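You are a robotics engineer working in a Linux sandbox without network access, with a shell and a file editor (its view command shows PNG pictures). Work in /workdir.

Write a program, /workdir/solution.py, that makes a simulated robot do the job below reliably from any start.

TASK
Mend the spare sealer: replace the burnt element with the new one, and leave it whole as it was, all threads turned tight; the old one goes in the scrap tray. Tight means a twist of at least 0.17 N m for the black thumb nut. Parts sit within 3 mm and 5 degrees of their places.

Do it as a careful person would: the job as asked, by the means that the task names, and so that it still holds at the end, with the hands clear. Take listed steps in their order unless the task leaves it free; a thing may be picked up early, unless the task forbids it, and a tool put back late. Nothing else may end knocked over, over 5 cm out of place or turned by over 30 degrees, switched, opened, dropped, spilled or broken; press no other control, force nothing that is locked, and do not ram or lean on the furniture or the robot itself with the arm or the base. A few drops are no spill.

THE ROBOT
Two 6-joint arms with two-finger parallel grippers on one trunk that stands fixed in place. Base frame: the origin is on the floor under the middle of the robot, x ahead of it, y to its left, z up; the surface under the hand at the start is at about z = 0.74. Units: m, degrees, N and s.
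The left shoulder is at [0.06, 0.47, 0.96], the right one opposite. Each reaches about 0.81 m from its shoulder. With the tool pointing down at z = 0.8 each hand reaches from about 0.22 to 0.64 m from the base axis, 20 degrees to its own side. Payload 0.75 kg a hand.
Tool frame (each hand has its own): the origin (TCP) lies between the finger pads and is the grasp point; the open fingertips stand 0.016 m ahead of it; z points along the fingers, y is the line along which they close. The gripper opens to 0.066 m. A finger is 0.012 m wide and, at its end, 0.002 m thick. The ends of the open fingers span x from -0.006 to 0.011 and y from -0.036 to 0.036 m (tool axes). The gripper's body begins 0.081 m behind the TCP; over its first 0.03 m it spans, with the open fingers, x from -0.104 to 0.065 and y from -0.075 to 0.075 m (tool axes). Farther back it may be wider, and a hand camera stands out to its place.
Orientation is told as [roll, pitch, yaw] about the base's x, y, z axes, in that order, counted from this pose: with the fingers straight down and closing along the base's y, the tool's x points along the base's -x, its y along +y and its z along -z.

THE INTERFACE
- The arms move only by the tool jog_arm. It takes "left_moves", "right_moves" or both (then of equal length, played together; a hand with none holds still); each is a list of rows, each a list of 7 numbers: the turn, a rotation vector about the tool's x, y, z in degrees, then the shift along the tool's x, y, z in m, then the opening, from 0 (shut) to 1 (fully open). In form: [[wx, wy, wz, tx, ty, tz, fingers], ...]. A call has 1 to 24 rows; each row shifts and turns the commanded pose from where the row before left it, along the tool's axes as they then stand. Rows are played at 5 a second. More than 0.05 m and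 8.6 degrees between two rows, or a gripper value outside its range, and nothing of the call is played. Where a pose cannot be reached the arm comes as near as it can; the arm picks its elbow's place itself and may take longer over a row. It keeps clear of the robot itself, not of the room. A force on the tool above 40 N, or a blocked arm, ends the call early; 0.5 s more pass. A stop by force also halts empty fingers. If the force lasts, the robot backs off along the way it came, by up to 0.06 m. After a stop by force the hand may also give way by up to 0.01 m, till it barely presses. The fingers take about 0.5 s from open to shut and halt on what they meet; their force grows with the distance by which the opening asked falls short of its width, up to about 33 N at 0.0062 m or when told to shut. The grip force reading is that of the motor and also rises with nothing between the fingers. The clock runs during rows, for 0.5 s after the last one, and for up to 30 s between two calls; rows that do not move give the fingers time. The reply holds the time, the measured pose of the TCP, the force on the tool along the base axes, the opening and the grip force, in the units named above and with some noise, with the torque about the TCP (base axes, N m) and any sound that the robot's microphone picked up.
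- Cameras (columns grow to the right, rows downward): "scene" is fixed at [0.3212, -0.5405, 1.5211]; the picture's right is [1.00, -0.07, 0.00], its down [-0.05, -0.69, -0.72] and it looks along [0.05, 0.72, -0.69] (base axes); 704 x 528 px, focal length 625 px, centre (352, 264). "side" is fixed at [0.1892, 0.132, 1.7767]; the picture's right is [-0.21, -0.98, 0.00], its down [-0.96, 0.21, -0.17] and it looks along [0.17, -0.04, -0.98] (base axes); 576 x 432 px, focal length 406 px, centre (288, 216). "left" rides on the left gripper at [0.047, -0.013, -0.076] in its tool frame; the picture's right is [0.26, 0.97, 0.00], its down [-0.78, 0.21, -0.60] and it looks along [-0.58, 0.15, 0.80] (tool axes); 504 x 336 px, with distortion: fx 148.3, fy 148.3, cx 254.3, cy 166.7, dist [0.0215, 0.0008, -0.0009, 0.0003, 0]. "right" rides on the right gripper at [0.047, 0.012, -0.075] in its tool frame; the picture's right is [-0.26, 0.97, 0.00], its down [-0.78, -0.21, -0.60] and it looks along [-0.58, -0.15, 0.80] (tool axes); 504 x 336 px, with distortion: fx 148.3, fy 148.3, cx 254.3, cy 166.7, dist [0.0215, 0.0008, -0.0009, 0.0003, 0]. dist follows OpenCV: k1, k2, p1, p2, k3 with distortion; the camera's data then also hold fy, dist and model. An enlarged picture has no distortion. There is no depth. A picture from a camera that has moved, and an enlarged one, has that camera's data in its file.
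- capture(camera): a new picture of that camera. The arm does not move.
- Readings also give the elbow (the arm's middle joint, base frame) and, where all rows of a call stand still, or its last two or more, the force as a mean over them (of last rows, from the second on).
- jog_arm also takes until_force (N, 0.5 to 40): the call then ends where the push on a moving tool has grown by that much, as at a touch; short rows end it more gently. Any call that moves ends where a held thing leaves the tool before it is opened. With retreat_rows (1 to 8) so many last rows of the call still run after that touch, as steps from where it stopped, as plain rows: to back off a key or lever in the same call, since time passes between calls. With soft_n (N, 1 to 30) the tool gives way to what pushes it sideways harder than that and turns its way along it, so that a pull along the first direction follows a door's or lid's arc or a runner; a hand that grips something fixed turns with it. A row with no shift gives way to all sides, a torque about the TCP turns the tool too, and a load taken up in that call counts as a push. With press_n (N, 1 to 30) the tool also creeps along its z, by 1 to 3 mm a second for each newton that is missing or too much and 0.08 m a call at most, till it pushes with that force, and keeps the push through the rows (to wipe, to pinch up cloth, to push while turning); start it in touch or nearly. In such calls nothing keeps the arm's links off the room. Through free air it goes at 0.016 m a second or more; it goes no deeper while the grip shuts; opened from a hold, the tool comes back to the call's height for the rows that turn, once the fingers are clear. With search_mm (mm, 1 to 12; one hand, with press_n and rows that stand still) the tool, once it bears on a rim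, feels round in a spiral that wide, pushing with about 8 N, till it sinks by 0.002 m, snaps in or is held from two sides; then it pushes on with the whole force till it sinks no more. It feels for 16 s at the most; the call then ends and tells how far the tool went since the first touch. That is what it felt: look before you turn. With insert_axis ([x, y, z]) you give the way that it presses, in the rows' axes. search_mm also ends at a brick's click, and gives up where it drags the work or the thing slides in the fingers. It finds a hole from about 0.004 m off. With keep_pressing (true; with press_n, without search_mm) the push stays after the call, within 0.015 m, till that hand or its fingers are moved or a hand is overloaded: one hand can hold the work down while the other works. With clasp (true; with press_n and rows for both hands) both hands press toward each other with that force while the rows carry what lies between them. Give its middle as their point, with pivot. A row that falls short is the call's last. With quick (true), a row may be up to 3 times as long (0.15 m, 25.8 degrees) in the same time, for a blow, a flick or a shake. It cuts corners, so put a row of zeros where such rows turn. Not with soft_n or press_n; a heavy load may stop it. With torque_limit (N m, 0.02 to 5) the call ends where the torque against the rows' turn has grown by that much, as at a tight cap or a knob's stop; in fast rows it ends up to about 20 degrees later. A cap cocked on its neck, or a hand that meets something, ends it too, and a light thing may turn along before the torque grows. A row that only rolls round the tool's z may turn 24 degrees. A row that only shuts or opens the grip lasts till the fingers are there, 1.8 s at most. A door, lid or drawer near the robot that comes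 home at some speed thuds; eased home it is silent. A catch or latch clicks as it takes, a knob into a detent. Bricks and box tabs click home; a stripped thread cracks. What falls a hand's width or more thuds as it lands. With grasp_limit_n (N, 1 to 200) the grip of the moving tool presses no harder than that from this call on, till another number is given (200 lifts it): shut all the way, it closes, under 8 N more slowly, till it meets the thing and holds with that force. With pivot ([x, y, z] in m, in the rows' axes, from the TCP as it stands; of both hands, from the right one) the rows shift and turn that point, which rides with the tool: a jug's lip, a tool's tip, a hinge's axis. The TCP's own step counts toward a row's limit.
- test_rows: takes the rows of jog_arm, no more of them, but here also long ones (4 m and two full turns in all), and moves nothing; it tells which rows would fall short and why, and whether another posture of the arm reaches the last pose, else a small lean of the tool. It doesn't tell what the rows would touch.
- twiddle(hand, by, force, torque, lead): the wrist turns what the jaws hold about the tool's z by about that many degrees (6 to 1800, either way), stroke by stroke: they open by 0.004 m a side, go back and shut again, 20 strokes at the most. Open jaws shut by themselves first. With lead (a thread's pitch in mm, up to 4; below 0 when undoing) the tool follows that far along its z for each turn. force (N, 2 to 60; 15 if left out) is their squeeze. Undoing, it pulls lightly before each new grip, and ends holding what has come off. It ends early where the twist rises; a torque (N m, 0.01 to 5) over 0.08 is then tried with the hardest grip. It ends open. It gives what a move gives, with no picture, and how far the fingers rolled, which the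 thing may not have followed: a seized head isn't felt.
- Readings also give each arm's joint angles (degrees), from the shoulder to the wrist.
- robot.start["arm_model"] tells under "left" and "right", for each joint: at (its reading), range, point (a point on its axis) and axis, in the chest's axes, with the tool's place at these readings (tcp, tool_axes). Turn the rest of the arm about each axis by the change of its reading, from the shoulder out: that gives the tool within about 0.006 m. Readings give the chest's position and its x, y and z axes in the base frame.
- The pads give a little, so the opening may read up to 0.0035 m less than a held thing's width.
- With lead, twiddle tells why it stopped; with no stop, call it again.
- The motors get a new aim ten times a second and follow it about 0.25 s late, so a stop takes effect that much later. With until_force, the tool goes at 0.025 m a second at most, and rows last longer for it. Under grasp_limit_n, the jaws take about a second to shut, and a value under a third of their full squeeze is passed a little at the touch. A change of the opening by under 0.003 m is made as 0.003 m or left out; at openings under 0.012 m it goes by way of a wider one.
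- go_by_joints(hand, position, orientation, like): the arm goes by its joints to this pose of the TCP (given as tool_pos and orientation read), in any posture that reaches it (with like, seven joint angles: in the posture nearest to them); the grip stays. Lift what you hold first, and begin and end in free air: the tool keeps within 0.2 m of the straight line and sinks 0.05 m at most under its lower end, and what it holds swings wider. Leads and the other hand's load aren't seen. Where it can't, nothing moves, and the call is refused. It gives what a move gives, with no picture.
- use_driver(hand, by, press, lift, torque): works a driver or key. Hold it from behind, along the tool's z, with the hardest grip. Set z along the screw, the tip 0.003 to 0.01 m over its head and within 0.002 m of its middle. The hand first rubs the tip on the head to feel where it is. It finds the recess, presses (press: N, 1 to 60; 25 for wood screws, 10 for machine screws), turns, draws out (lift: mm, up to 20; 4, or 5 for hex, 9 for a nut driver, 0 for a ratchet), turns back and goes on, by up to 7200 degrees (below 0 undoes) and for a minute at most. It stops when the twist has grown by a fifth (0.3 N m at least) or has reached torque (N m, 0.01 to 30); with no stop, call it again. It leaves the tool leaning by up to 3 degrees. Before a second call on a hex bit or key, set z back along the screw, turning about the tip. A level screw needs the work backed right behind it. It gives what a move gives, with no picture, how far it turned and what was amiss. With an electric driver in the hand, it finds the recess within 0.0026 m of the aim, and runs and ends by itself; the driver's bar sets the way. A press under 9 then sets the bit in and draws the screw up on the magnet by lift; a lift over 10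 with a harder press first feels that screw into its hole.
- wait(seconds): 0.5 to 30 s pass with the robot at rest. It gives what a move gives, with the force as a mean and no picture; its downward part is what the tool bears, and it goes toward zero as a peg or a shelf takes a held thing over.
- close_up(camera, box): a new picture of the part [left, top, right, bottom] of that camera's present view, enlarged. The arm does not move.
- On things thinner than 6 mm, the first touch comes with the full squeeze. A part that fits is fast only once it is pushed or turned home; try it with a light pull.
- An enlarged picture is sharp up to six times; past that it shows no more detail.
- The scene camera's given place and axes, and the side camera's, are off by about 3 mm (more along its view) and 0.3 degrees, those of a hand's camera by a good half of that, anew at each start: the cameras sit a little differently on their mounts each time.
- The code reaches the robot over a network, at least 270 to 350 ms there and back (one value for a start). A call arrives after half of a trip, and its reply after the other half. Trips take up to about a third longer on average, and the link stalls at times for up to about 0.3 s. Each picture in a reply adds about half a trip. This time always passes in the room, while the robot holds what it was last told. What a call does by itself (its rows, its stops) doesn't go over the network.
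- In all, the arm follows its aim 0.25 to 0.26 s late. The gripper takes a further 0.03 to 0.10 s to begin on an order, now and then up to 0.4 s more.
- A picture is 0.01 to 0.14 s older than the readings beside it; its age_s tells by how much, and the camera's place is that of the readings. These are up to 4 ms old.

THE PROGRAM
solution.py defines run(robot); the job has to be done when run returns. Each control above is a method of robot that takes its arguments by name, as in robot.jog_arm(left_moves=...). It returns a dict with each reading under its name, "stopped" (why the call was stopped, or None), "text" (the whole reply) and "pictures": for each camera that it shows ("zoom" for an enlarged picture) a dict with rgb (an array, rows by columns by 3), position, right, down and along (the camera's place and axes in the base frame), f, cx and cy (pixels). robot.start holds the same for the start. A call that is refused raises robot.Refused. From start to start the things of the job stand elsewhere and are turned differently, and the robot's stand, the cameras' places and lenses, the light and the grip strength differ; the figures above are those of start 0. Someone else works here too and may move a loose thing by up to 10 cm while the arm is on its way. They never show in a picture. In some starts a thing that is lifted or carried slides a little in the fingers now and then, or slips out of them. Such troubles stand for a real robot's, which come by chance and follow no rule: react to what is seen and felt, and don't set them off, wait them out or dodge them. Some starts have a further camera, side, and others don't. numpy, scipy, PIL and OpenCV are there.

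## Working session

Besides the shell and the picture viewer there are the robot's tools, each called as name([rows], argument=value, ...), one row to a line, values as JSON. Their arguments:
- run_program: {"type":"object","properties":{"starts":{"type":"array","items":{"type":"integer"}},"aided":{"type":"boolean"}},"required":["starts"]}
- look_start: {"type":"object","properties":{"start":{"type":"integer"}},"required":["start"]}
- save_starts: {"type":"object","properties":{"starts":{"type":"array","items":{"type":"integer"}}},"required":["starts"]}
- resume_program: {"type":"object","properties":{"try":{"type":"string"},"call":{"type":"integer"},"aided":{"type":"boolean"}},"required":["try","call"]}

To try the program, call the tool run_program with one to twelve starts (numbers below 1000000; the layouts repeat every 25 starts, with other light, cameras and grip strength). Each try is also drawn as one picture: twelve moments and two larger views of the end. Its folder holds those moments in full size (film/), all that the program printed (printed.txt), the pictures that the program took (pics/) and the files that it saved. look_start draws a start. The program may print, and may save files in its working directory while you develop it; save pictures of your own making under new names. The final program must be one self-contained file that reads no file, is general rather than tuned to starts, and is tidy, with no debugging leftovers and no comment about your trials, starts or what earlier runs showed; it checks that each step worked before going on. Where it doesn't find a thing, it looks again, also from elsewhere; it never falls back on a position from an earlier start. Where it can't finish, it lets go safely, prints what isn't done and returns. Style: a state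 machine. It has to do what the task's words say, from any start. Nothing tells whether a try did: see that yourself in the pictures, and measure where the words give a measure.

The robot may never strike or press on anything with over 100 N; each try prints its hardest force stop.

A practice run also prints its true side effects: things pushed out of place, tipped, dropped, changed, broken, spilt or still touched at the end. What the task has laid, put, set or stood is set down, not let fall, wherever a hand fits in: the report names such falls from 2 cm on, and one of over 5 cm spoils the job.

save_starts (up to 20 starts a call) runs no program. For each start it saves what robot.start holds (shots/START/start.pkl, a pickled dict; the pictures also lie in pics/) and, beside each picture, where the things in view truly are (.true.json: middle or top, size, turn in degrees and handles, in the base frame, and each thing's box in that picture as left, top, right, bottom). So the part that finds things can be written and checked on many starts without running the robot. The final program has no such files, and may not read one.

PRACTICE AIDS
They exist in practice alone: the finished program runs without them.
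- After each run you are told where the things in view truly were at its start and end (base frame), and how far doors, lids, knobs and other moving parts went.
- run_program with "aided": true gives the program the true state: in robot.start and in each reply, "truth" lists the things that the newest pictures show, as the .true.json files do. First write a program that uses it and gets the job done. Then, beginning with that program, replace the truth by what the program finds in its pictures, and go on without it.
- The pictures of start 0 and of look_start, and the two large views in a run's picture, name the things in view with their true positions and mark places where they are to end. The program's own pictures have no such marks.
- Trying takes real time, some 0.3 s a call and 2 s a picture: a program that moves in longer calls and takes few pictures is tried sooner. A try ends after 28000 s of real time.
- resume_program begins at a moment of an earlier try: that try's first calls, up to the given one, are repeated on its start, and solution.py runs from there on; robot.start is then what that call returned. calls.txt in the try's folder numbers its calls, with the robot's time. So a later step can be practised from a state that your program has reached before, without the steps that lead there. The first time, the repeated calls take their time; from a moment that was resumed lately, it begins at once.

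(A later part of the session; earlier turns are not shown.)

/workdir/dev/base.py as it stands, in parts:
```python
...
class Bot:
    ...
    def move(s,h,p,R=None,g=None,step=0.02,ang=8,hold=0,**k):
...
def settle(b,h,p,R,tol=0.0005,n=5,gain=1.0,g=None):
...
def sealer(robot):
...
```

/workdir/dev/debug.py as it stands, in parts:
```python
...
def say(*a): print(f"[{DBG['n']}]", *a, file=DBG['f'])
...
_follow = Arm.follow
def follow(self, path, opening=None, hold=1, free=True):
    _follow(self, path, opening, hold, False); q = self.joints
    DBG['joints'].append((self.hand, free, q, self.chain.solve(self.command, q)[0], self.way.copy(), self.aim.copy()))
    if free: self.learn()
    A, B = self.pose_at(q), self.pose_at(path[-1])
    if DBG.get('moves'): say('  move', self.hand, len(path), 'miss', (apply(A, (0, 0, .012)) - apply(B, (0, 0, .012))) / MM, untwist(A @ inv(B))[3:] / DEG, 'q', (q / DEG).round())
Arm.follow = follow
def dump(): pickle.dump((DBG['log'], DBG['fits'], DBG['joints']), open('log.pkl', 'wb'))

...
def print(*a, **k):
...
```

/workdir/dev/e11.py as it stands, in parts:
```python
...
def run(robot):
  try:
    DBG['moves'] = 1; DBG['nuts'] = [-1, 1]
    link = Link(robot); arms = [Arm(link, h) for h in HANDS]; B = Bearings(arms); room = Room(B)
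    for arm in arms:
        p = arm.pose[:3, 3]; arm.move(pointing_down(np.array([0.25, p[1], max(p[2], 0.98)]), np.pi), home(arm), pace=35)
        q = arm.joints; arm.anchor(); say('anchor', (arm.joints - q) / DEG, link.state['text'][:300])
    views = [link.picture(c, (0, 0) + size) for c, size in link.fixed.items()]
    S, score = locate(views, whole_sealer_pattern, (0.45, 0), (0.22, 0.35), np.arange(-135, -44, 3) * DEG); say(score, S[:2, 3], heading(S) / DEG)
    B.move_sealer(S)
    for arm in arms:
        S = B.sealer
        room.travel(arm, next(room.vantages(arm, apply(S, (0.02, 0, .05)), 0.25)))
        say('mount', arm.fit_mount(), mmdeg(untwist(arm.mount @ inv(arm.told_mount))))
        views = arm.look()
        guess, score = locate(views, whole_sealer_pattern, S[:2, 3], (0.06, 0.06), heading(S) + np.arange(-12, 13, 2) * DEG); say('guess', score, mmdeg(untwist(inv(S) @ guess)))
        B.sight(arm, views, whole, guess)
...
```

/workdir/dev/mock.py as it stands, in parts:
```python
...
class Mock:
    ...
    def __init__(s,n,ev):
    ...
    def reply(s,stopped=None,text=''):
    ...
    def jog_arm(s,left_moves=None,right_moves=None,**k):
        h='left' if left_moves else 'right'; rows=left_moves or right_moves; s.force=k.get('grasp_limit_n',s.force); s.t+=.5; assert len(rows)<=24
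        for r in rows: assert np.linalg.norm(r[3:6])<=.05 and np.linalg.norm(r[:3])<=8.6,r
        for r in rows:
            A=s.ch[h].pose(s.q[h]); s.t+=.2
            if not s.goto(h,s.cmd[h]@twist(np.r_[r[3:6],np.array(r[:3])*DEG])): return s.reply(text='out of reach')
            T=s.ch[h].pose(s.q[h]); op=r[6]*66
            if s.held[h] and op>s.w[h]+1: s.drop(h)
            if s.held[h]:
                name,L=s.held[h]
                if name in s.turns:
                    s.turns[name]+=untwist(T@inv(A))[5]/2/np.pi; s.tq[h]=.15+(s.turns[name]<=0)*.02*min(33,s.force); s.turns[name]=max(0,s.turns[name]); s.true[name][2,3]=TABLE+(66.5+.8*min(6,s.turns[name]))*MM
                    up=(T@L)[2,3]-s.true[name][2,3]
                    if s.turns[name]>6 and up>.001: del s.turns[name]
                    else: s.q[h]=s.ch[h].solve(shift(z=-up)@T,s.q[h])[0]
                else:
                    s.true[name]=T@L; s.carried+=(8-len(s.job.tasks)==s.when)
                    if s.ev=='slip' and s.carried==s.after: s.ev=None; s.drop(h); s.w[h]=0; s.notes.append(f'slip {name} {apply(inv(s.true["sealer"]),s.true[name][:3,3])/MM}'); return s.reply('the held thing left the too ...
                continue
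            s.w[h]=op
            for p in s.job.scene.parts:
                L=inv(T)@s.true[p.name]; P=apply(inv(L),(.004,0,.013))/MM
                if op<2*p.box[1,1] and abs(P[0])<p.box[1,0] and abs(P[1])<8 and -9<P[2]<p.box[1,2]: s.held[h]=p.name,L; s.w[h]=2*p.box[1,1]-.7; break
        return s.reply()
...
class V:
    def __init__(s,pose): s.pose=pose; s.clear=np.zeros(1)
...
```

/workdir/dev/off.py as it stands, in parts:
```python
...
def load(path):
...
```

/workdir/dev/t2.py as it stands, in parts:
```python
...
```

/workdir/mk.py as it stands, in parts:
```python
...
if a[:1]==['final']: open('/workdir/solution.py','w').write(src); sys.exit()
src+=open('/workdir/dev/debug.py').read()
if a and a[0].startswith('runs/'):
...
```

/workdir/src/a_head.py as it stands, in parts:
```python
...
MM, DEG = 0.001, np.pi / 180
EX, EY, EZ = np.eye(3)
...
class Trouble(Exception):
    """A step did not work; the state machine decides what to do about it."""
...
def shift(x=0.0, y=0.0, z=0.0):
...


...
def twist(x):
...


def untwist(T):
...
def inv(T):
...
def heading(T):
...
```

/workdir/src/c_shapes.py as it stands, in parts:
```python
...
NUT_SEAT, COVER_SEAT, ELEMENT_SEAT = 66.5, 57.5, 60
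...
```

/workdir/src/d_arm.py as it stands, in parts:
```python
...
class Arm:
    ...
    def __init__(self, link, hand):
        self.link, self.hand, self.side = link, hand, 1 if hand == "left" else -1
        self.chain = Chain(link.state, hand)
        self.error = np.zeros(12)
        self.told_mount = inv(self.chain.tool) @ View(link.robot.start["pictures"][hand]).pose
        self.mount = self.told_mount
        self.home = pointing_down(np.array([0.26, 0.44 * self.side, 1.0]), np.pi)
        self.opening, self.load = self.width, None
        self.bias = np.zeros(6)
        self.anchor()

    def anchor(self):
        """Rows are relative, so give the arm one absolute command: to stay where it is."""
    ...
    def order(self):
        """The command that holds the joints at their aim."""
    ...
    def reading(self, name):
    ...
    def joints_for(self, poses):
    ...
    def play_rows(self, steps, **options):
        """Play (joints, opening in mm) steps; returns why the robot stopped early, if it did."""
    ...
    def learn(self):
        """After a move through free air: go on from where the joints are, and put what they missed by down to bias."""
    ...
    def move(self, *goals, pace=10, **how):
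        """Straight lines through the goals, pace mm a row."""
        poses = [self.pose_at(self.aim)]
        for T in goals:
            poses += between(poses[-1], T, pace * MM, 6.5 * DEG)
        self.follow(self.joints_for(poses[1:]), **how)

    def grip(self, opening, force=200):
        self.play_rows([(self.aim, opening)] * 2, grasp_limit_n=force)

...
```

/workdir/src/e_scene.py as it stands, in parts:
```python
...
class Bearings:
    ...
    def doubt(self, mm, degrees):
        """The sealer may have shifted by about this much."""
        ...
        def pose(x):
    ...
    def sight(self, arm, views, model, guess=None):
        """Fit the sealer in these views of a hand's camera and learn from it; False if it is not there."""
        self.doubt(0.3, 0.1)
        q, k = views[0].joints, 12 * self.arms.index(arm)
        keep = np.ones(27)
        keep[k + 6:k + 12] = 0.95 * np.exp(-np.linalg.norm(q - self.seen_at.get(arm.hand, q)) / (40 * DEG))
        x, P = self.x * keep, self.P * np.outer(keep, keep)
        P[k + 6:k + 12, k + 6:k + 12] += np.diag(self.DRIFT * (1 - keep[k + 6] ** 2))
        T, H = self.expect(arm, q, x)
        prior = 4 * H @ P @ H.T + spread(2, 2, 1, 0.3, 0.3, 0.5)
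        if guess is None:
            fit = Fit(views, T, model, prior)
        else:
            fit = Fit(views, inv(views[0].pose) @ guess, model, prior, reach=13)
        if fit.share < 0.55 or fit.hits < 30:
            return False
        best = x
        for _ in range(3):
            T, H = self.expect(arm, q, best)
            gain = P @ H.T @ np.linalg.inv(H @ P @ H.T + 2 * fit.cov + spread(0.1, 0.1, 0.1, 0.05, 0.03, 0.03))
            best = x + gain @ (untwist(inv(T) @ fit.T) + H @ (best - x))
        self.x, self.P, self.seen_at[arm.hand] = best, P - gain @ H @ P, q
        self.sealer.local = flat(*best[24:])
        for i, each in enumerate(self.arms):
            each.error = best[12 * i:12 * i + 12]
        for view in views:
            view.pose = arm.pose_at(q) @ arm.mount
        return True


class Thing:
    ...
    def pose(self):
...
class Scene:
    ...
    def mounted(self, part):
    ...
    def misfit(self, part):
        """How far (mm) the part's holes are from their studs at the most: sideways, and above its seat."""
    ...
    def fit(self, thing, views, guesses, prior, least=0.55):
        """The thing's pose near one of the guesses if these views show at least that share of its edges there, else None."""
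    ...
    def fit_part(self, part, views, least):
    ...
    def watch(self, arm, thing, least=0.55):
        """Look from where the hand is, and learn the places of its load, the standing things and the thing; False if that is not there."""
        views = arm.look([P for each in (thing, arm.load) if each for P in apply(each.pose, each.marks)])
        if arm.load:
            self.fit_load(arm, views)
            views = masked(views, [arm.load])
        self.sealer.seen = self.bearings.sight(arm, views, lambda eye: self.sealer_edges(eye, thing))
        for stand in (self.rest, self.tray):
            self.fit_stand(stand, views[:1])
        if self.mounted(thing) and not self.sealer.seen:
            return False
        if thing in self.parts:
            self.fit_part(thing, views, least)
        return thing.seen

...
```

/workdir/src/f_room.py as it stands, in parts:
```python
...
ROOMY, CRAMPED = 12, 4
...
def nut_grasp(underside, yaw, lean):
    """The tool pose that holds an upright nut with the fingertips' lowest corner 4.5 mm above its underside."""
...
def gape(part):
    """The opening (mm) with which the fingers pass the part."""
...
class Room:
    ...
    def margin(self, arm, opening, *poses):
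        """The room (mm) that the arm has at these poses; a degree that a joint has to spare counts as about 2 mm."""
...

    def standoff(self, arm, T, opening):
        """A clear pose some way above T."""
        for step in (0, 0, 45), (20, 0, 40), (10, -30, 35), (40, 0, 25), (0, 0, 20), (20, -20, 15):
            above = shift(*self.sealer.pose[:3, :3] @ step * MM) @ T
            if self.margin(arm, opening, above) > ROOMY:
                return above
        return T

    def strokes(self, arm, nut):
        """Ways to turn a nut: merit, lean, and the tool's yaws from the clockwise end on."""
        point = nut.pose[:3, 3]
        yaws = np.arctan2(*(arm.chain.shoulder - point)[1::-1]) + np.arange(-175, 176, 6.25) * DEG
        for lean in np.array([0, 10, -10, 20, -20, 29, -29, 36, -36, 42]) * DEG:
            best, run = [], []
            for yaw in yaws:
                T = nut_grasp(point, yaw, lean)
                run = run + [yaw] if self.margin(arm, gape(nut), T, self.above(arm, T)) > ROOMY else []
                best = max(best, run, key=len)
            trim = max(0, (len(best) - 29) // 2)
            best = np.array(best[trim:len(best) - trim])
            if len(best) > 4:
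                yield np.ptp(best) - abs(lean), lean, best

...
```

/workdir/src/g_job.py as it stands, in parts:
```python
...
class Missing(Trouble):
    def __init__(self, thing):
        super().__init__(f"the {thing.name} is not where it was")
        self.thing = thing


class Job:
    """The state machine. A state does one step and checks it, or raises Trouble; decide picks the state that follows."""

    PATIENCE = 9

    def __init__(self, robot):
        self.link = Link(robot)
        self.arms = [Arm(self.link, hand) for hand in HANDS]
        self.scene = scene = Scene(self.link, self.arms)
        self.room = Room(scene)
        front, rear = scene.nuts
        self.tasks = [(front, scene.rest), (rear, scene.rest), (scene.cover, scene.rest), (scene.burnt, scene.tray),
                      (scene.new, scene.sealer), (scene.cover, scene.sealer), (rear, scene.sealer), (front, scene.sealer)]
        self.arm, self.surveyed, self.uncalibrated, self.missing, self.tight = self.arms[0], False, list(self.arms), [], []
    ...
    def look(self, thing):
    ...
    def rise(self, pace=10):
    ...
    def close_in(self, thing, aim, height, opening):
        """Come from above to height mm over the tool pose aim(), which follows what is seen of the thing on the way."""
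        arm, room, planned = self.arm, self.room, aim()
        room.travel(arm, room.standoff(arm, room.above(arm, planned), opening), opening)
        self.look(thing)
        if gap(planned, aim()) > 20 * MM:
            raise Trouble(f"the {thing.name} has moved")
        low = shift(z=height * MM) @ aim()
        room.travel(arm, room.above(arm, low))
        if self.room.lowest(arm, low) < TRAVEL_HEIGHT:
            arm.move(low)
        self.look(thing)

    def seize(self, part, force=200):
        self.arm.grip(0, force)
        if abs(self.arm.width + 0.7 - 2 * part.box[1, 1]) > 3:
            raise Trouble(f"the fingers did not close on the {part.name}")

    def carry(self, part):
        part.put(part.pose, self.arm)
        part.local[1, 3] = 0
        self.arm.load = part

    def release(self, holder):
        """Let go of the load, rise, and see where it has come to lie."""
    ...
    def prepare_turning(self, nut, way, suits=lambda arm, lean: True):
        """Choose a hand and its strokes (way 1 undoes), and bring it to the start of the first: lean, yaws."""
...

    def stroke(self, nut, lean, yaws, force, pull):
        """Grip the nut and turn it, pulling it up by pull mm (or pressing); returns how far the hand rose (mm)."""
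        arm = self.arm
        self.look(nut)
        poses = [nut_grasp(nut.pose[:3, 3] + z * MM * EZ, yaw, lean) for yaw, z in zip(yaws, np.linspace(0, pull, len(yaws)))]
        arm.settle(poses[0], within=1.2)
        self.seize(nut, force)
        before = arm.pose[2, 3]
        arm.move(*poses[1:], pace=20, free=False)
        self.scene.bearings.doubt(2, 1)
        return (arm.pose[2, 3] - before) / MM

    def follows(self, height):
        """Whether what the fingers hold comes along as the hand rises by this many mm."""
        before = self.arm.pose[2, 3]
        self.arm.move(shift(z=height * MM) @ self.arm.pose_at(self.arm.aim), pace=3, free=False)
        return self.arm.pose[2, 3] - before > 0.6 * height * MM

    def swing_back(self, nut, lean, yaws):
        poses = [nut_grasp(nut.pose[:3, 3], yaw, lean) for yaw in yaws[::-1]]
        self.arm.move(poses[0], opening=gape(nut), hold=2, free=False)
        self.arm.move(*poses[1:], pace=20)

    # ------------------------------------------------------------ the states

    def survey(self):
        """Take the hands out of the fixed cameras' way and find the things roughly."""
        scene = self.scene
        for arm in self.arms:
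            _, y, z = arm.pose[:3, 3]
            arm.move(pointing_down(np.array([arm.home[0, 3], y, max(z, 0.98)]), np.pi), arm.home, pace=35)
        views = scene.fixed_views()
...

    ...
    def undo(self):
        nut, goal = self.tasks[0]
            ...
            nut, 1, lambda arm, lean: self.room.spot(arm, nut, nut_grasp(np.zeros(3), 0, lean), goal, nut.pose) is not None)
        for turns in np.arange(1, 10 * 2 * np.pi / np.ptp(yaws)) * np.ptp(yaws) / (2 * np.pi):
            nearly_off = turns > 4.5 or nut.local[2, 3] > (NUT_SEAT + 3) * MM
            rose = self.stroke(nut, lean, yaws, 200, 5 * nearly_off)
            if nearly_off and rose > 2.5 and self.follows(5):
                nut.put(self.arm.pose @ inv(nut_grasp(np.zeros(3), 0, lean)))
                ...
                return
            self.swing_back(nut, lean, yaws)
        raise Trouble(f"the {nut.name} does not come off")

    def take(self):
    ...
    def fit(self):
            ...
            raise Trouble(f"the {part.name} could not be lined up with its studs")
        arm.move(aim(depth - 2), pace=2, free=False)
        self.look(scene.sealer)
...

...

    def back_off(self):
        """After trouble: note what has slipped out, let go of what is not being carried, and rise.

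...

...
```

```bash
cd /workdir && for d in runs/*; do echo "$d sol $(stat -c %y $d/solution.py | cut -c9-19) calls $(stat -c %y $d/calls.txt | cut -c9-19) $(tail -1 $d/calls.txt) pics $(grep -c close_up $d/calls.txt)"; done
```

```text
runs/002_start0 sol 03 13:55:07 calls 01 00:00:00 10 4.1 s close_up pics 10
runs/003_start0 sol 03 13:57:29 calls 01 00:00:00 17 21.0 s test_rows pics 2
runs/004_start4 sol 03 13:59:09 calls 01 00:00:00 22 31.9 s close_up pics 9
runs/004_start9 sol 03 13:59:09 calls 01 00:00:00 22 30.4 s close_up pics 9
runs/005_start4 sol 03 14:00:39 calls 01 00:00:00 31 257.4 s close_up pics 8
runs/006_start4 sol 03 14:08:56 calls 01 00:00:00 60 70.2 s jog_arm pics 0
runs/007_start1 sol 03 14:16:33 calls 01 00:00:00 155 178.9 s jog_arm pics 86
runs/007_start11 sol 03 14:16:32 calls 01 00:00:00 157 185.8 s jog_arm pics 86
runs/007_start5 sol 03 14:16:32 calls 01 00:00:00 155 173.6 s jog_arm pics 86
runs/007_start7 sol 03 14:16:32 calls 01 00:00:00 155 191.2 s jog_arm pics 86
runs/008_start0 sol 03 14:25:36 calls 01 00:00:00 163 184.0 s jog_arm pics 0
runs/008_start1 sol 03 14:25:36 calls 01 00:00:00 163 197.3 s jog_arm pics 0
runs/008_start11 sol 03 14:25:35 calls 01 00:00:00 163 201.7 s jog_arm pics 0
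runs/008_start5 sol 03 14:25:36 calls 01 00:00:00 163 187.5 s jog_arm pics 0
runs/009_start0 sol 03 14:28:44 calls 01 00:00:00 139 253.2 s jog_arm pics 0
runs/009_start5 sol 03 14:28:44 calls 01 00:00:00 139 256.6 s jog_arm pics 0
runs/010_start0 sol 03 14:34:18 calls 01 00:00:00 21 34.6 s close_up pics 6
runs/011_start0 sol 03 14:43:13 calls 01 00:00:00 46 64.5 s close_up pics 14
runs/011_start11 sol 03 14:43:13 calls 01 00:00:00 4 6.8 s close_up pics 2
runs/011_start4 sol 03 14:43:14 calls 01 00:00:00 4 6.4 s close_up pics 2
runs/012_start0 sol 03 14:52:17 calls 01 00:00:00 432 1027.0 s close_up pics 84
runs/012_start4 sol 03 14:52:17 calls 01 00:00:00 450 1029.8 s jog_arm pics 89
runs/013_start0 sol 03 15:18:24 calls 01 00:00:00 211 293.9 s jog_arm pics 122
runs/013_start1 sol 03 15:18:24 calls 01 00:00:00 243 335.4 s jog_arm pics 141
runs/013_start5 sol 03 15:18:25 calls 01 00:00:00 213 299.3 s jog_arm pics 122
runs/014_start0 sol 03 15:26:30 calls 01 00:00:00 1 0.9 s go_by_joints pics 0
runs/014_start4 sol 03 15:26:30 calls 01 00:00:00 1 0.9 s go_by_joints pics 0
runs/015_start0 sol 03 15:26:59 calls 01 00:00:00 26 44.8 s close_up pics 9
runs/015_start4 sol 03 15:27:00 calls 01 00:00:00 410 775.9 s jog_arm pics 140
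runs/016_start0 sol 03 16:02:51 calls 01 00:00:00 418 749.1 s jog_arm pics 171
runs/016_start3 sol 03 16:02:50 calls 01 00:00:00 370 740.9 s jog_arm pics 135
runs/016_start4 sol 03 16:02:50 calls 01 00:00:00 421 770.1 s jog_arm pics 136
runs/017_start4 sol 03 16:20:46 calls 01 00:00:00 430 763.8 s close_up pics 156
runs/018_start0 sol 03 20:57:53 calls 01 00:00:00 30 43.9 s close_up pics 14
runs/018_start3 sol 03 20:57:53 calls 01 00:00:00 30 47.7 s close_up pics 14
runs/018_start4 sol 03 20:57:53 calls 01 00:00:00 32 52.0 s close_up pics 14
runs/018_start5 sol 03 20:57:53 calls 01 00:00:00 28 41.5 s close_up pics 13
runs/019_start0 sol 03 21:04:09 calls 01 00:00:00 429 769.4 s jog_arm pics 168
runs/019_start3 sol 03 21:04:09 calls 01 00:00:00 449 839.0 s jog_arm pics 176
runs/019_start4 sol 03 21:04:09 calls 01 00:00:00 456 796.1 s jog_arm pics 162
runs/019_start5 sol 03 21:04:09 calls 01 00:00:00 489 846.3 s jog_arm pics 222
runs/020_start0 sol 03 21:38:11 calls 01 00:00:00 1404 2652.8 s jog_arm pics 501
```

```bash
cd /workdir && sed -n '19,37p;76,111p;162,203p' runs/020_start0/dbg.txt | cut -c1-200 | grep -v truth; python - <<'E'
import pickle,glob
for f in sorted(glob.glob('runs/01[2-9]*/log.pkl')):
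    try: L=pickle.load(open(f,'rb'))[0]
    except Exception as e: continue
    try: print(f, max(max(r[3].get('left_grasp_force',0),r[3].get('right_grasp_force',0)) for r in L))
    except Exception as e: pass
E
```

```text
[383] STATE take [('new element', 'sealer')] t=715
[388]   sight left True 0.82 73 corr (-0.6 0.5 0.5) (0.1 0.1 0.0) S (453.6 111.6 -93.7)
[388]   see new element  True 0.97 231 n0/1 moved (-1.9 0.1 3.3 -0.1 -0.1 -0.2) sd (0.1 0.1 0.9) onS (49.2 -181.5 16.5)
[393]   sight left False 0.82 23 corr (0.0 0.0 0.0) (0.0 0.0 0.0) S (453.6 111.6 -93.7)
[393]   see new element  True 0.99 263 n0/1 moved (0.4 0.1 -0.1 -0.1 0.0 0.1) sd (0.1 0.1 0.3) onS (49.4 -180.7 16.4)
[399] STATE fit [('new element', 'sealer')] t=740
[402]   see new element held True 0.84 134 n0/14 moved (-0.3 0.1 -0.2 -0.0 0.6 -0.1) sd (0.1 0.1 0.4) onS (-4.1 2.7 138.5)
[402]   sight left True 1.00 31 corr (0.2 -0.6 -1.3) (-0.1 0.0 0.1) S (453.7 111.5 -93.7)
[407]   see new element held True 0.81 187 n0/14 moved (0.5 0.0 -0.5 -0.1 -0.2 0.1) sd (0.1 0.1 0.3) onS (1.1 -1.5 82.1)
[407]   sight left True 0.98 129 corr (0.0 -0.3 1.0) (-0.0 -0.1 -0.2) S (453.8 111.5 -93.7)
[413]   see new element held True 0.84 134 n0/14 moved (-0.4 -0.1 -0.3 -0.0 0.2 -0.1) sd (0.1 0.1 0.4) onS (-0.5 -0.2 82.7)
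[413]   sight left True 0.97 73 corr (0.0 -0.0 -0.0) (-0.0 0.0 0.0) S (453.8 111.5 -93.7)
[413] hover (np.float64(0.6991323772547827), np.float64(22.832171820971))
[416]   see new element held True 0.97 156 n0/1 moved (-0.1 0.2 1.2 0.6 0.9 0.0) sd (0.1 0.1 0.4) onS (0.0 -0.0 61.5)
[416]   sight left True 0.98 90 corr (-0.5 -0.2 -0.0) (0.1 -0.0 -0.0) S (454.0 111.3 -93.7)
[416] fit 0.7491467683659948 2.9531726246244947
[416] TROUBLE the new element did not go onto its studs
[444] STATE take [('new element', 'sealer')] t=798
[448]   sight left True 0.81 67 corr (0.0 0.6 -0.5) (0.0 -0.0 -0.1) S (453.6 111.0 -93.6)
[448]   see new element  True 0.98 237 n0/1 moved (-0.3 -0.2 -2.5 -0.2 1.0 -0.2) sd (0.1 0.1 0.5) onS (48.5 -181.0 15.7)
[453]   sight left False 0.76 19 corr (0.0 0.0 0.0) (0.0 0.0 0.0) S (453.6 111.0 -93.6)
[453]   see new element  True 0.99 242 n0/1 moved (0.2 0.8 0.8 -0.2 -0.6 0.1) sd (0.1 0.1 0.3) onS (48.7 -180.2 16.5)
[458] STATE fit [('new element', 'sealer')] t=816
[461]   see new element held True 0.83 146 n5/14 moved (0.1 0.0 -0.9 0.0 0.5 0.0) sd (0.1 0.1 0.4) onS (-3.4 2.0 140.5)
[461]   sight left True 1.00 37 corr (0.1 -0.2 -1.3) (0.0 0.0 0.0) S (453.8 111.0 -93.6)
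[465]   see new element held True 0.84 147 n5/14 moved (-0.1 0.0 -0.1 -0.2 0.1 -0.1) sd (0.1 0.1 0.4) onS (1.3 -1.2 86.6)
[465]   sight left True 0.95 71 corr (0.0 -0.3 0.7) (-0.0 -0.0 -0.0) S (453.8 111.0 -93.6)
[469]   see new element held True 0.90 159 n0/1 moved (-0.2 -0.1 0.2 -0.2 -0.2 0.1) sd (0.1 0.1 0.4) onS (0.2 -0.2 83.6)
[469]   sight left True 0.92 68 corr (0.0 0.2 -0.0) (0.0 0.0 -0.0) S (453.8 111.0 -93.6)
[469] hover (np.float64(0.24327695265286486), np.float64(23.827580986476068))
[472]   see new element held True 0.93 160 n0/1 moved (-0.3 0.5 0.3 0.0 -0.0 -0.1) sd (0.1 0.1 0.4) onS (-0.0 1.5 67.1)
[472]   sight left True 0.98 80 corr (-0.2 -0.6 0.3) (0.0 0.0 -0.0) S (454.0 110.9 -93.6)
[472] fit 1.083504086189174 7.716251019099881
[472] TROUBLE the new element did not go onto its studs
[472] STATE back_off [('new element', 'sealer')] t=831
[473] STATE fit [('new element', 'sealer')] t=834
[476]   see new element held True 0.84 142 n5/14 moved (0.1 -0.5 -0.3 0.2 0.2 -0.0) sd (0.1 0.1 0.4) onS (1.5 1.2 143.2)
[476]   sight left True 1.00 36 corr (-0.0 0.5 -0.9) (0.1 0.0 0.1) S (453.9 110.9 -93.6)
[480]   see new element held True 0.86 150 n5/14 moved (0.2 0.3 -0.3 -0.1 0.1 0.0) sd (0.1 0.1 0.4) onS (-1.1 0.2 85.8)
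[480]   sight left True 0.92 66 corr (0.0 -0.3 0.7) (-0.0 -0.1 -0.1) S (454.0 110.9 -93.6)
[483]   see new element held True 0.90 155 n0/1 moved (0.1 -0.3 0.5 -0.1 -0.2 0.1) sd (0.1 0.1 0.4) onS (0.2 -0.7 83.1)
[483]   sight left True 0.93 69 corr (0.0 0.1 -0.0) (-0.0 0.0 0.0) S (454.0 110.9 -93.6)
[483] hover (np.float64(0.8642722775808308), np.float64(23.774992826542164))
[486]   see new element held True 0.98 170 n0/1 moved (-0.0 0.3 0.3 0.1 -0.1 0.1) sd (0.1 0.1 0.4) onS (-0.2 0.1 60.0)
[486]   sight left True 0.92 92 corr (-0.2 -0.2 0.0) (0.1 -0.0 -0.0) S (454.1 110.8 -93.6)
[486] fit 0.6656761189789833 0.09837186812680643
[491]   sight left True 0.89 164 corr (0.2 -0.1 0.1) (0.2 0.0 0.0) S (454.2 110.9 -93.6)
[491]   see new element  True 0.99 238 n0/1 moved (0.2 -0.3 0.2 -0.1 -0.0 0.0) sd (0.1 0.1 0.4) onS (-0.2 -0.5 60.2)
[491] fitted (np.float64(0.8864564204503468), np.float64(0.3185301695840803))
[541] STATE take [('cover', 'sealer')] t=922
[545]   sight left True 0.81 184 corr (-0.0 0.2 0.0) (0.0 -0.1 -0.0) S (453.6 112.0 -93.7)
[545]   see cover  True 0.96 198 n0/1 moved (0.0 0.2 -0.1 -0.1 0.0 0.1) sd (0.1 0.1 0.4) onS (42.0 -95.3 16.2)
[550]   sight left True 0.95 90 corr (0.0 -1.2 0.3) (-0.0 0.1 0.0) S (453.9 112.0 -93.7)
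[550]   see cover  True 0.91 183 n0/1 moved (0.2 -0.7 0.6 0.0 -0.1 -0.0) sd (0.1 0.1 0.3) onS (41.9 -95.7 16.8)
[555] STATE fit [('cover', 'sealer')] t=940
[558]   see cover held True 0.81 118 n1/14 moved (0.3 0.0 -0.2 0.1 -0.3 0.2) sd (0.1 0.1 0.3) onS (-3.1 1.2 137.2)
[558]   sight left True 1.00 43 corr (0.0 1.0 -0.3) (0.1 -0.1 0.0) S (453.7 112.0 -93.7)
[562]   see cover held True 0.95 139 n0/1 moved (0.3 0.2 -0.4 -0.0 0.3 -0.1) sd (0.1 0.1 0.3) onS (0.2 0.2 77.0)
[562]   sight left True 0.97 58 corr (0.0 -0.3 -0.8) (-0.0 -0.0 -0.1) S (453.8 112.0 -93.7)
[566]   see cover held True 0.96 140 n0/1 moved (0.2 -0.0 -0.1 -0.1 0.0 -0.0) sd (0.1 0.1 0.3) onS (-0.1 0.1 74.3)
[566]   sight left True 0.94 58 corr (0.1 0.0 0.0) (-0.0 -0.0 -0.0) S (453.8 112.1 -93.7)
[566] hover (np.float64(0.14296161175771094), np.float64(16.92835041931774))
[569]   see cover held True 0.97 141 n0/1 moved (-0.3 -0.1 0.1 0.1 0.1 -0.0) sd (0.1 0.1 0.3) onS (1.0 0.4 57.2)
[569]   sight left True 0.82 67 corr (0.0 -0.2 0.1) (0.0 -0.1 -0.0) S (453.9 112.1 -93.7)
[569] fit 1.0441143501604475 0.19546040367966755
[574]   sight left True 0.93 152 corr (-0.3 0.4 -0.0) (0.1 0.1 -0.0) S (453.7 112.0 -93.7)
[574]   see cover  True 0.99 192 n0/1 moved (0.1 0.6 -0.0 -0.1 0.0 0.1) sd (0.1 0.1 0.3) onS (1.0 -0.4 57.5)
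[574] fitted (np.float64(1.0778214452943093), np.float64(0.006533486603663152))
[574] STATE take [('rear nut', 'sealer')] t=958
[577]   sight left True 0.87 207 corr (0.1 0.4 0.2) (-0.1 -0.1 0.1) S (453.6 111.9 -93.7)
[577]   see rear nut  True 0.84 40 n0/9 moved (-1.0 1.2 0.7 0.0 -0.0 -0.0) sd (0.5 0.3 1.9) onS (13.2 -146.4 7.4)
[581]   sight left True 0.78 91 corr (0.0 -1.1 -0.1) (0.1 -0.1 -0.1) S (453.9 111.9 -93.7)
[581]   see rear nut  True 0.83 40 n6/9 moved (0.2 0.2 -1.2 0.2 -0.3 0.0) sd (0.5 0.3 0.9) onS (13.1 -147.1 6.2)
[586] STATE fit [('rear nut', 'sealer')] t=977
[589]   see rear nut held True 0.91 40 n0/1 moved (-0.5 0.1 -1.3 -0.1 -0.2 0.0) sd (0.7 0.4 1.0) onS (-102.1 1.0 131.0)
[589]   sight left True 0.93 90 corr (0.9 1.1 -0.3) (0.1 0.1 -0.0) S (453.7 112.2 -93.6)
[593]   see rear nut held True 0.94 40 n0/1 moved (0.2 -0.0 0.4 0.0 -0.0 0.0) sd (0.7 0.4 1.0) onS (-101.4 -0.2 86.2)
[593]   sight left True 1.00 80 corr (-0.7 -0.1 -0.3) (-0.0 0.1 -0.1) S (453.7 112.0 -93.6)
[598]   see rear nut held True 0.92 39 n0/1 moved (-0.1 0.1 0.3 -0.0 -0.3 0.0) sd (0.7 0.4 1.0) onS (-99.3 -0.1 82.2)
[598]   sight left True 0.99 85 corr (-0.3 -0.0 -0.2) (0.0 0.1 0.0) S (453.7 111.9 -93.6)
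[598] hover (np.float64(0.45489036096497537), np.float64(15.541979758653303))
[601]   see rear nut held True 0.96 41 n0/1 moved (0.5 -0.3 0.4 -0.1 -0.5 -0.0) sd (0.7 0.3 0.9) onS (-100.6 -0.4 71.8)
[601]   sight left True 1.00 82 corr (0.1 0.1 -0.1) (-0.0 0.0 -0.0) S (453.7 111.9 -93.6)
[601] fit 0.42212957932794226 5.275413234428538
[605]   sight left True 1.00 98 corr (-0.1 0.1 0.1) (-0.0 0.0 0.0) S (453.7 111.8 -93.5)
[605]   see rear nut  True 0.93 44 n0/1 moved (-0.3 0.1 0.6 0.0 -0.3 0.0) sd (0.5 0.3 0.9) onS (-100.2 -0.3 71.9)
[605] fitted (np.float64(0.3401857860331942), np.float64(5.399875405806872))
runs/012_start0/log.pkl 33.7
runs/012_start4/log.pkl 34.1
runs/013_start0/log.pkl 0.3
runs/013_start1/log.pkl 0.2
runs/013_start5/log.pkl 0.3
runs/014_start0/log.pkl 0.0
runs/014_start4/log.pkl 0.1
runs/015_start0/log.pkl 0.2
runs/015_start4/log.pkl 33.8
runs/016_start0/log.pkl 33.8
runs/016_start3/log.pkl 34.0
runs/016_start4/log.pkl 33.8
runs/017_start4/log.pkl 33.5
runs/018_start0/log.pkl 0.1
runs/018_start3/log.pkl 0.2
runs/018_start4/log.pkl 0.2
runs/018_start5/log.pkl 0.2
runs/019_start0/log.pkl 33.9
runs/019_start3/log.pkl 33.9
runs/019_start4/log.pkl 33.7
runs/019_start5/log.pkl 33.8
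```

```bash
cd /workdir && cp -r src bak/src_ctx5 && python - <<'EOF'
from dev.ed import *
with Ed(D) as e:
    e.rep("""        self.bias = np.zeros(6)
        self.anchor()
""","""        self.aim, self.way, self.bias = self.joints, np.zeros(6), np.zeros(6)
        self.command = self.order()
""")
    e.rep("""    def follow(self, path, opening=None, hold=1, free=True):
        opening = self.opening if opening is None else opening
        stopped = self.play_rows([(q, opening) for q in path + path[-1:] * hold])
        if stopped:
            raise Trouble(f"the {self.hand} hand was stopped: {stopped}")
        if free:
            self.learn()
""","""    def follow(self, path, opening=None, hold=1, free=True, **options):
        \"\"\"Go through these joint angles; False if a torque limit among the options cut that short.\"\"\"
        opening = self.opening if opening is None else opening
        stopped = self.play_rows([(q, opening) for q in path + path[-1:] * hold], **options)
        if stopped and not ("torque_limit" in options and ("torque" in stopped or "twist" in stopped)):
            raise Trouble(f"the {self.hand} hand was {stopped}")
        if free:
            self.learn()
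        return not stopped
""")
    e.rep("        self.follow(self.joints_for(poses[1:]), **how)","        return self.follow(self.joints_for(poses[1:]), **how)")
with Ed(E) as e:
    e.rep("""        if fit.share < 0.55 or fit.hits < 30:
            return False
""","""        if not (fit.share > 0.55 and fit.hits > 30 or fit.share > 0.75 and fit.hits > 12 and guess is None):
            return False
""")
    e.rep("""            self.fit_part(thing, views, least)
""","""            self.fit_part(thing, views, 0.4 if thing.is_nut and self.mounted(thing) else least)
""")
with Ed(F) as e:
    e.cut("    def standoff(self","    def strokes(","""    def standoff(self, arm, T, opening, attempt):
        \"\"\"A clear pose some way above T, another one at each attempt.\"\"\"
        steps = (0, 0, 45), (20, 0, 40), (10, -30, 35), (40, 0, 25), (0, 0, 20), (20, -20, 15)
        for step in np.roll(steps, -2 * attempt, axis=0):
            above = shift(*self.sealer.pose[:3, :3] @ step * MM) @ T
            if self.margin(arm, opening, above) > ROOMY:
                return above
        return T

""")
with Ed(G) as e:
    e.rep("""    def __init__(self, thing):
        super().__init__(f"the {thing.name} is not where it was")
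""","""    def __init__(self, thing, where="where it was"):
        super().__init__(f"the {thing.name} is not {where}")
""")
    e.rep("room.standoff(arm, room.above(arm, planned), opening)","room.standoff(arm, room.above(arm, planned), opening, self.troubles)")
    e.cut("    def seize(self","    def carry(","""    def seize(self, part):
        self.arm.grip(0)
        if abs(self.arm.width + 0.7 - 2 * part.box[1, 1]) > 3:
            raise Missing(part, "between the fingers")

""")
    e.cut("    def stroke(self","    def follows(","""    def stroke(self, nut, lean, yaws, pull, **options):
        \"\"\"Grip the nut and turn it, pulling up by pull mm (or pressing): whether it went all the way, and by how many mm the hand rose.\"\"\"
        arm = self.arm
        self.look(nut)
        poses = [nut_grasp(nut.pose[:3, 3] + z * MM * EZ, yaw, lean) for yaw, z in zip(yaws, np.linspace(0, pull, len(yaws)))]
        arm.settle(poses[0], within=1.2)
        self.seize(nut)
        before = arm.pose[2, 3]
        self.scene.bearings.doubt(2, 1)
        return arm.move(*poses[1:], pace=20, free=False, **options), (arm.pose[2, 3] - before) / MM

""")
    e.cut("    def swing_back(self","    # ------------------------------------------------------------ the states","""    def swing_back(self, nut, lean, yaws):
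        \"\"\"Open and go back to the start of the stroke; returns the turns that it has made.\"\"\"
        reached = np.argmax(np.cos(yaws - heading(self.arm.pose)))
        poses = [nut_grasp(nut.pose[:3, 3], yaw, lean) for yaw in yaws[reached::-1]]
        self.arm.move(poses[0], opening=gape(nut), hold=2, free=False)
        self.arm.move(*poses[1:] or poses, pace=20)
        return abs(yaws[reached] - yaws[0]) / (2 * np.pi)

""")
    e.rep("""        for turns in np.arange(1, 10 * 2 * np.pi / np.ptp(yaws)) * np.ptp(yaws) / (2 * np.pi):
            nearly_off = turns > 4.5 or nut.local[2, 3] > (NUT_SEAT + 3) * MM
            rose = self.stroke(nut, lean, yaws, 200, 5 * nearly_off)
""","""        turns = 0
        while turns < 10:
            nearly_off = turns > 4.2 or nut.local[2, 3] > (NUT_SEAT + 3) * MM
            _, rose = self.stroke(nut, lean, yaws, 5 * nearly_off)
""")
    e.rep("""                return
            self.swing_back(nut, lean, yaws)
""","""                return
            turns += self.swing_back(nut, lean, yaws)
""")
    e.cut("        arm.move(aim(depth - 2), pace=2, free=False)","    def back_off(","""        for wiggle in np.outer((0, 1.5, 2.5), scene.sealer.pose[:3, 1]) * MM:
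            arm.move(*[shift(*side * wiggle) @ aim(depth - 2) for side in (1, -1, 0)], pace=2, free=False)
            self.look(scene.sealer)
            aside, high = scene.misfit(part)
            say('fit', aside, high)
            if aside > 3 or high > 10:
                raise Trouble(f"the {part.name} did not go onto its studs")
            if high < depth + 2.5:
                break
        self.release(scene.sealer)
        say('fitted', scene.misfit(part))

    def tighten(self):
        \"\"\"Run the nut down until two strokes in a row are stopped by its twist.\"\"\"
        nut = self.tasks[0][0]
        lean, yaws = self.prepare_turning(nut, -1)
        turns = stalls = 0
        while stalls < 2:
            if turns > 7.5:
                raise Trouble(f"the {nut.name} does not come tight")
            free, rose = self.stroke(nut, lean, yaws, -3, torque_limit=self.TWIST)
            say('tighten', f'{turns:.2f} {free} z {nut.local[2, 3] / MM:.2f} rose {rose:.1f} roll {self.arm.reading("wrist_torque") @ self.arm.pose[:3, 2]:.3f}', self.arm.reading('wrist_torque'), self.arm.width)
            stalls = 0 if free else stalls + 1
            turns += self.swing_back(nut, lean, yaws)
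        self.rise()
        self.look(nut)
        if self.scene.misfit(nut)[1] > 3:
            self.tasks.insert(0, (nut, self.scene.rest))
            raise Trouble(f"the {nut.name} binds above its seat")
        self.tight.append(nut)

""")
    e.rep("    PATIENCE = 9\n","    PATIENCE = 9\n    TWIST = 0.21\n")
    e.rep("""            _, y, z = arm.pose[:3, 3]
""","""            arm.anchor()
            _, y, z = arm.pose[:3, 3]
""")
with Ed(D) as e:
    e.rep("""    def grip(self, opening, force=200):
        self.play_rows([(self.aim, opening)] * 2, grasp_limit_n=force)""","""    def grip(self, opening):
        self.play_rows([(self.aim, opening)] * 2)""")
with Ed('/workdir/dev/debug.py') as e:
    e.rep("""def follow(self, path, opening=None, hold=1, free=True):
    _follow(self, path, opening, hold, False); q = self.joints""","""def follow(self, path, opening=None, hold=1, free=True, **k):
    out = _follow(self, path, opening, hold, False, **k); q = self.joints""")
    e.rep("""'q', (q / DEG).round())
""","""'q', (q / DEG).round())
    return out
""")
with Ed('/workdir/dev/mock.py') as e:
    e.rep("s.turns[name]+=untwist(T@inv(A))[5]/2/np.pi; ","s.turns[name]+=untwist(T@inv(A))[5]/2/np.pi\n                    if s.turns[name]<-.005 and 'torque_limit' in k: s.turns[name]=0; return s.reply('stopped: the torque grew')\n                    ")
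EOF
python dev/mock.py 0:4
```

```text
0 OK 1071s cpu 20 | 
1 OK 1121s cpu 19 | 
2 OK 1084s cpu 19 | 
3 OK 1082s cpu 24 | 
```

```bash
cd /workdir && ./mk.py
```

```text
(no output)
```

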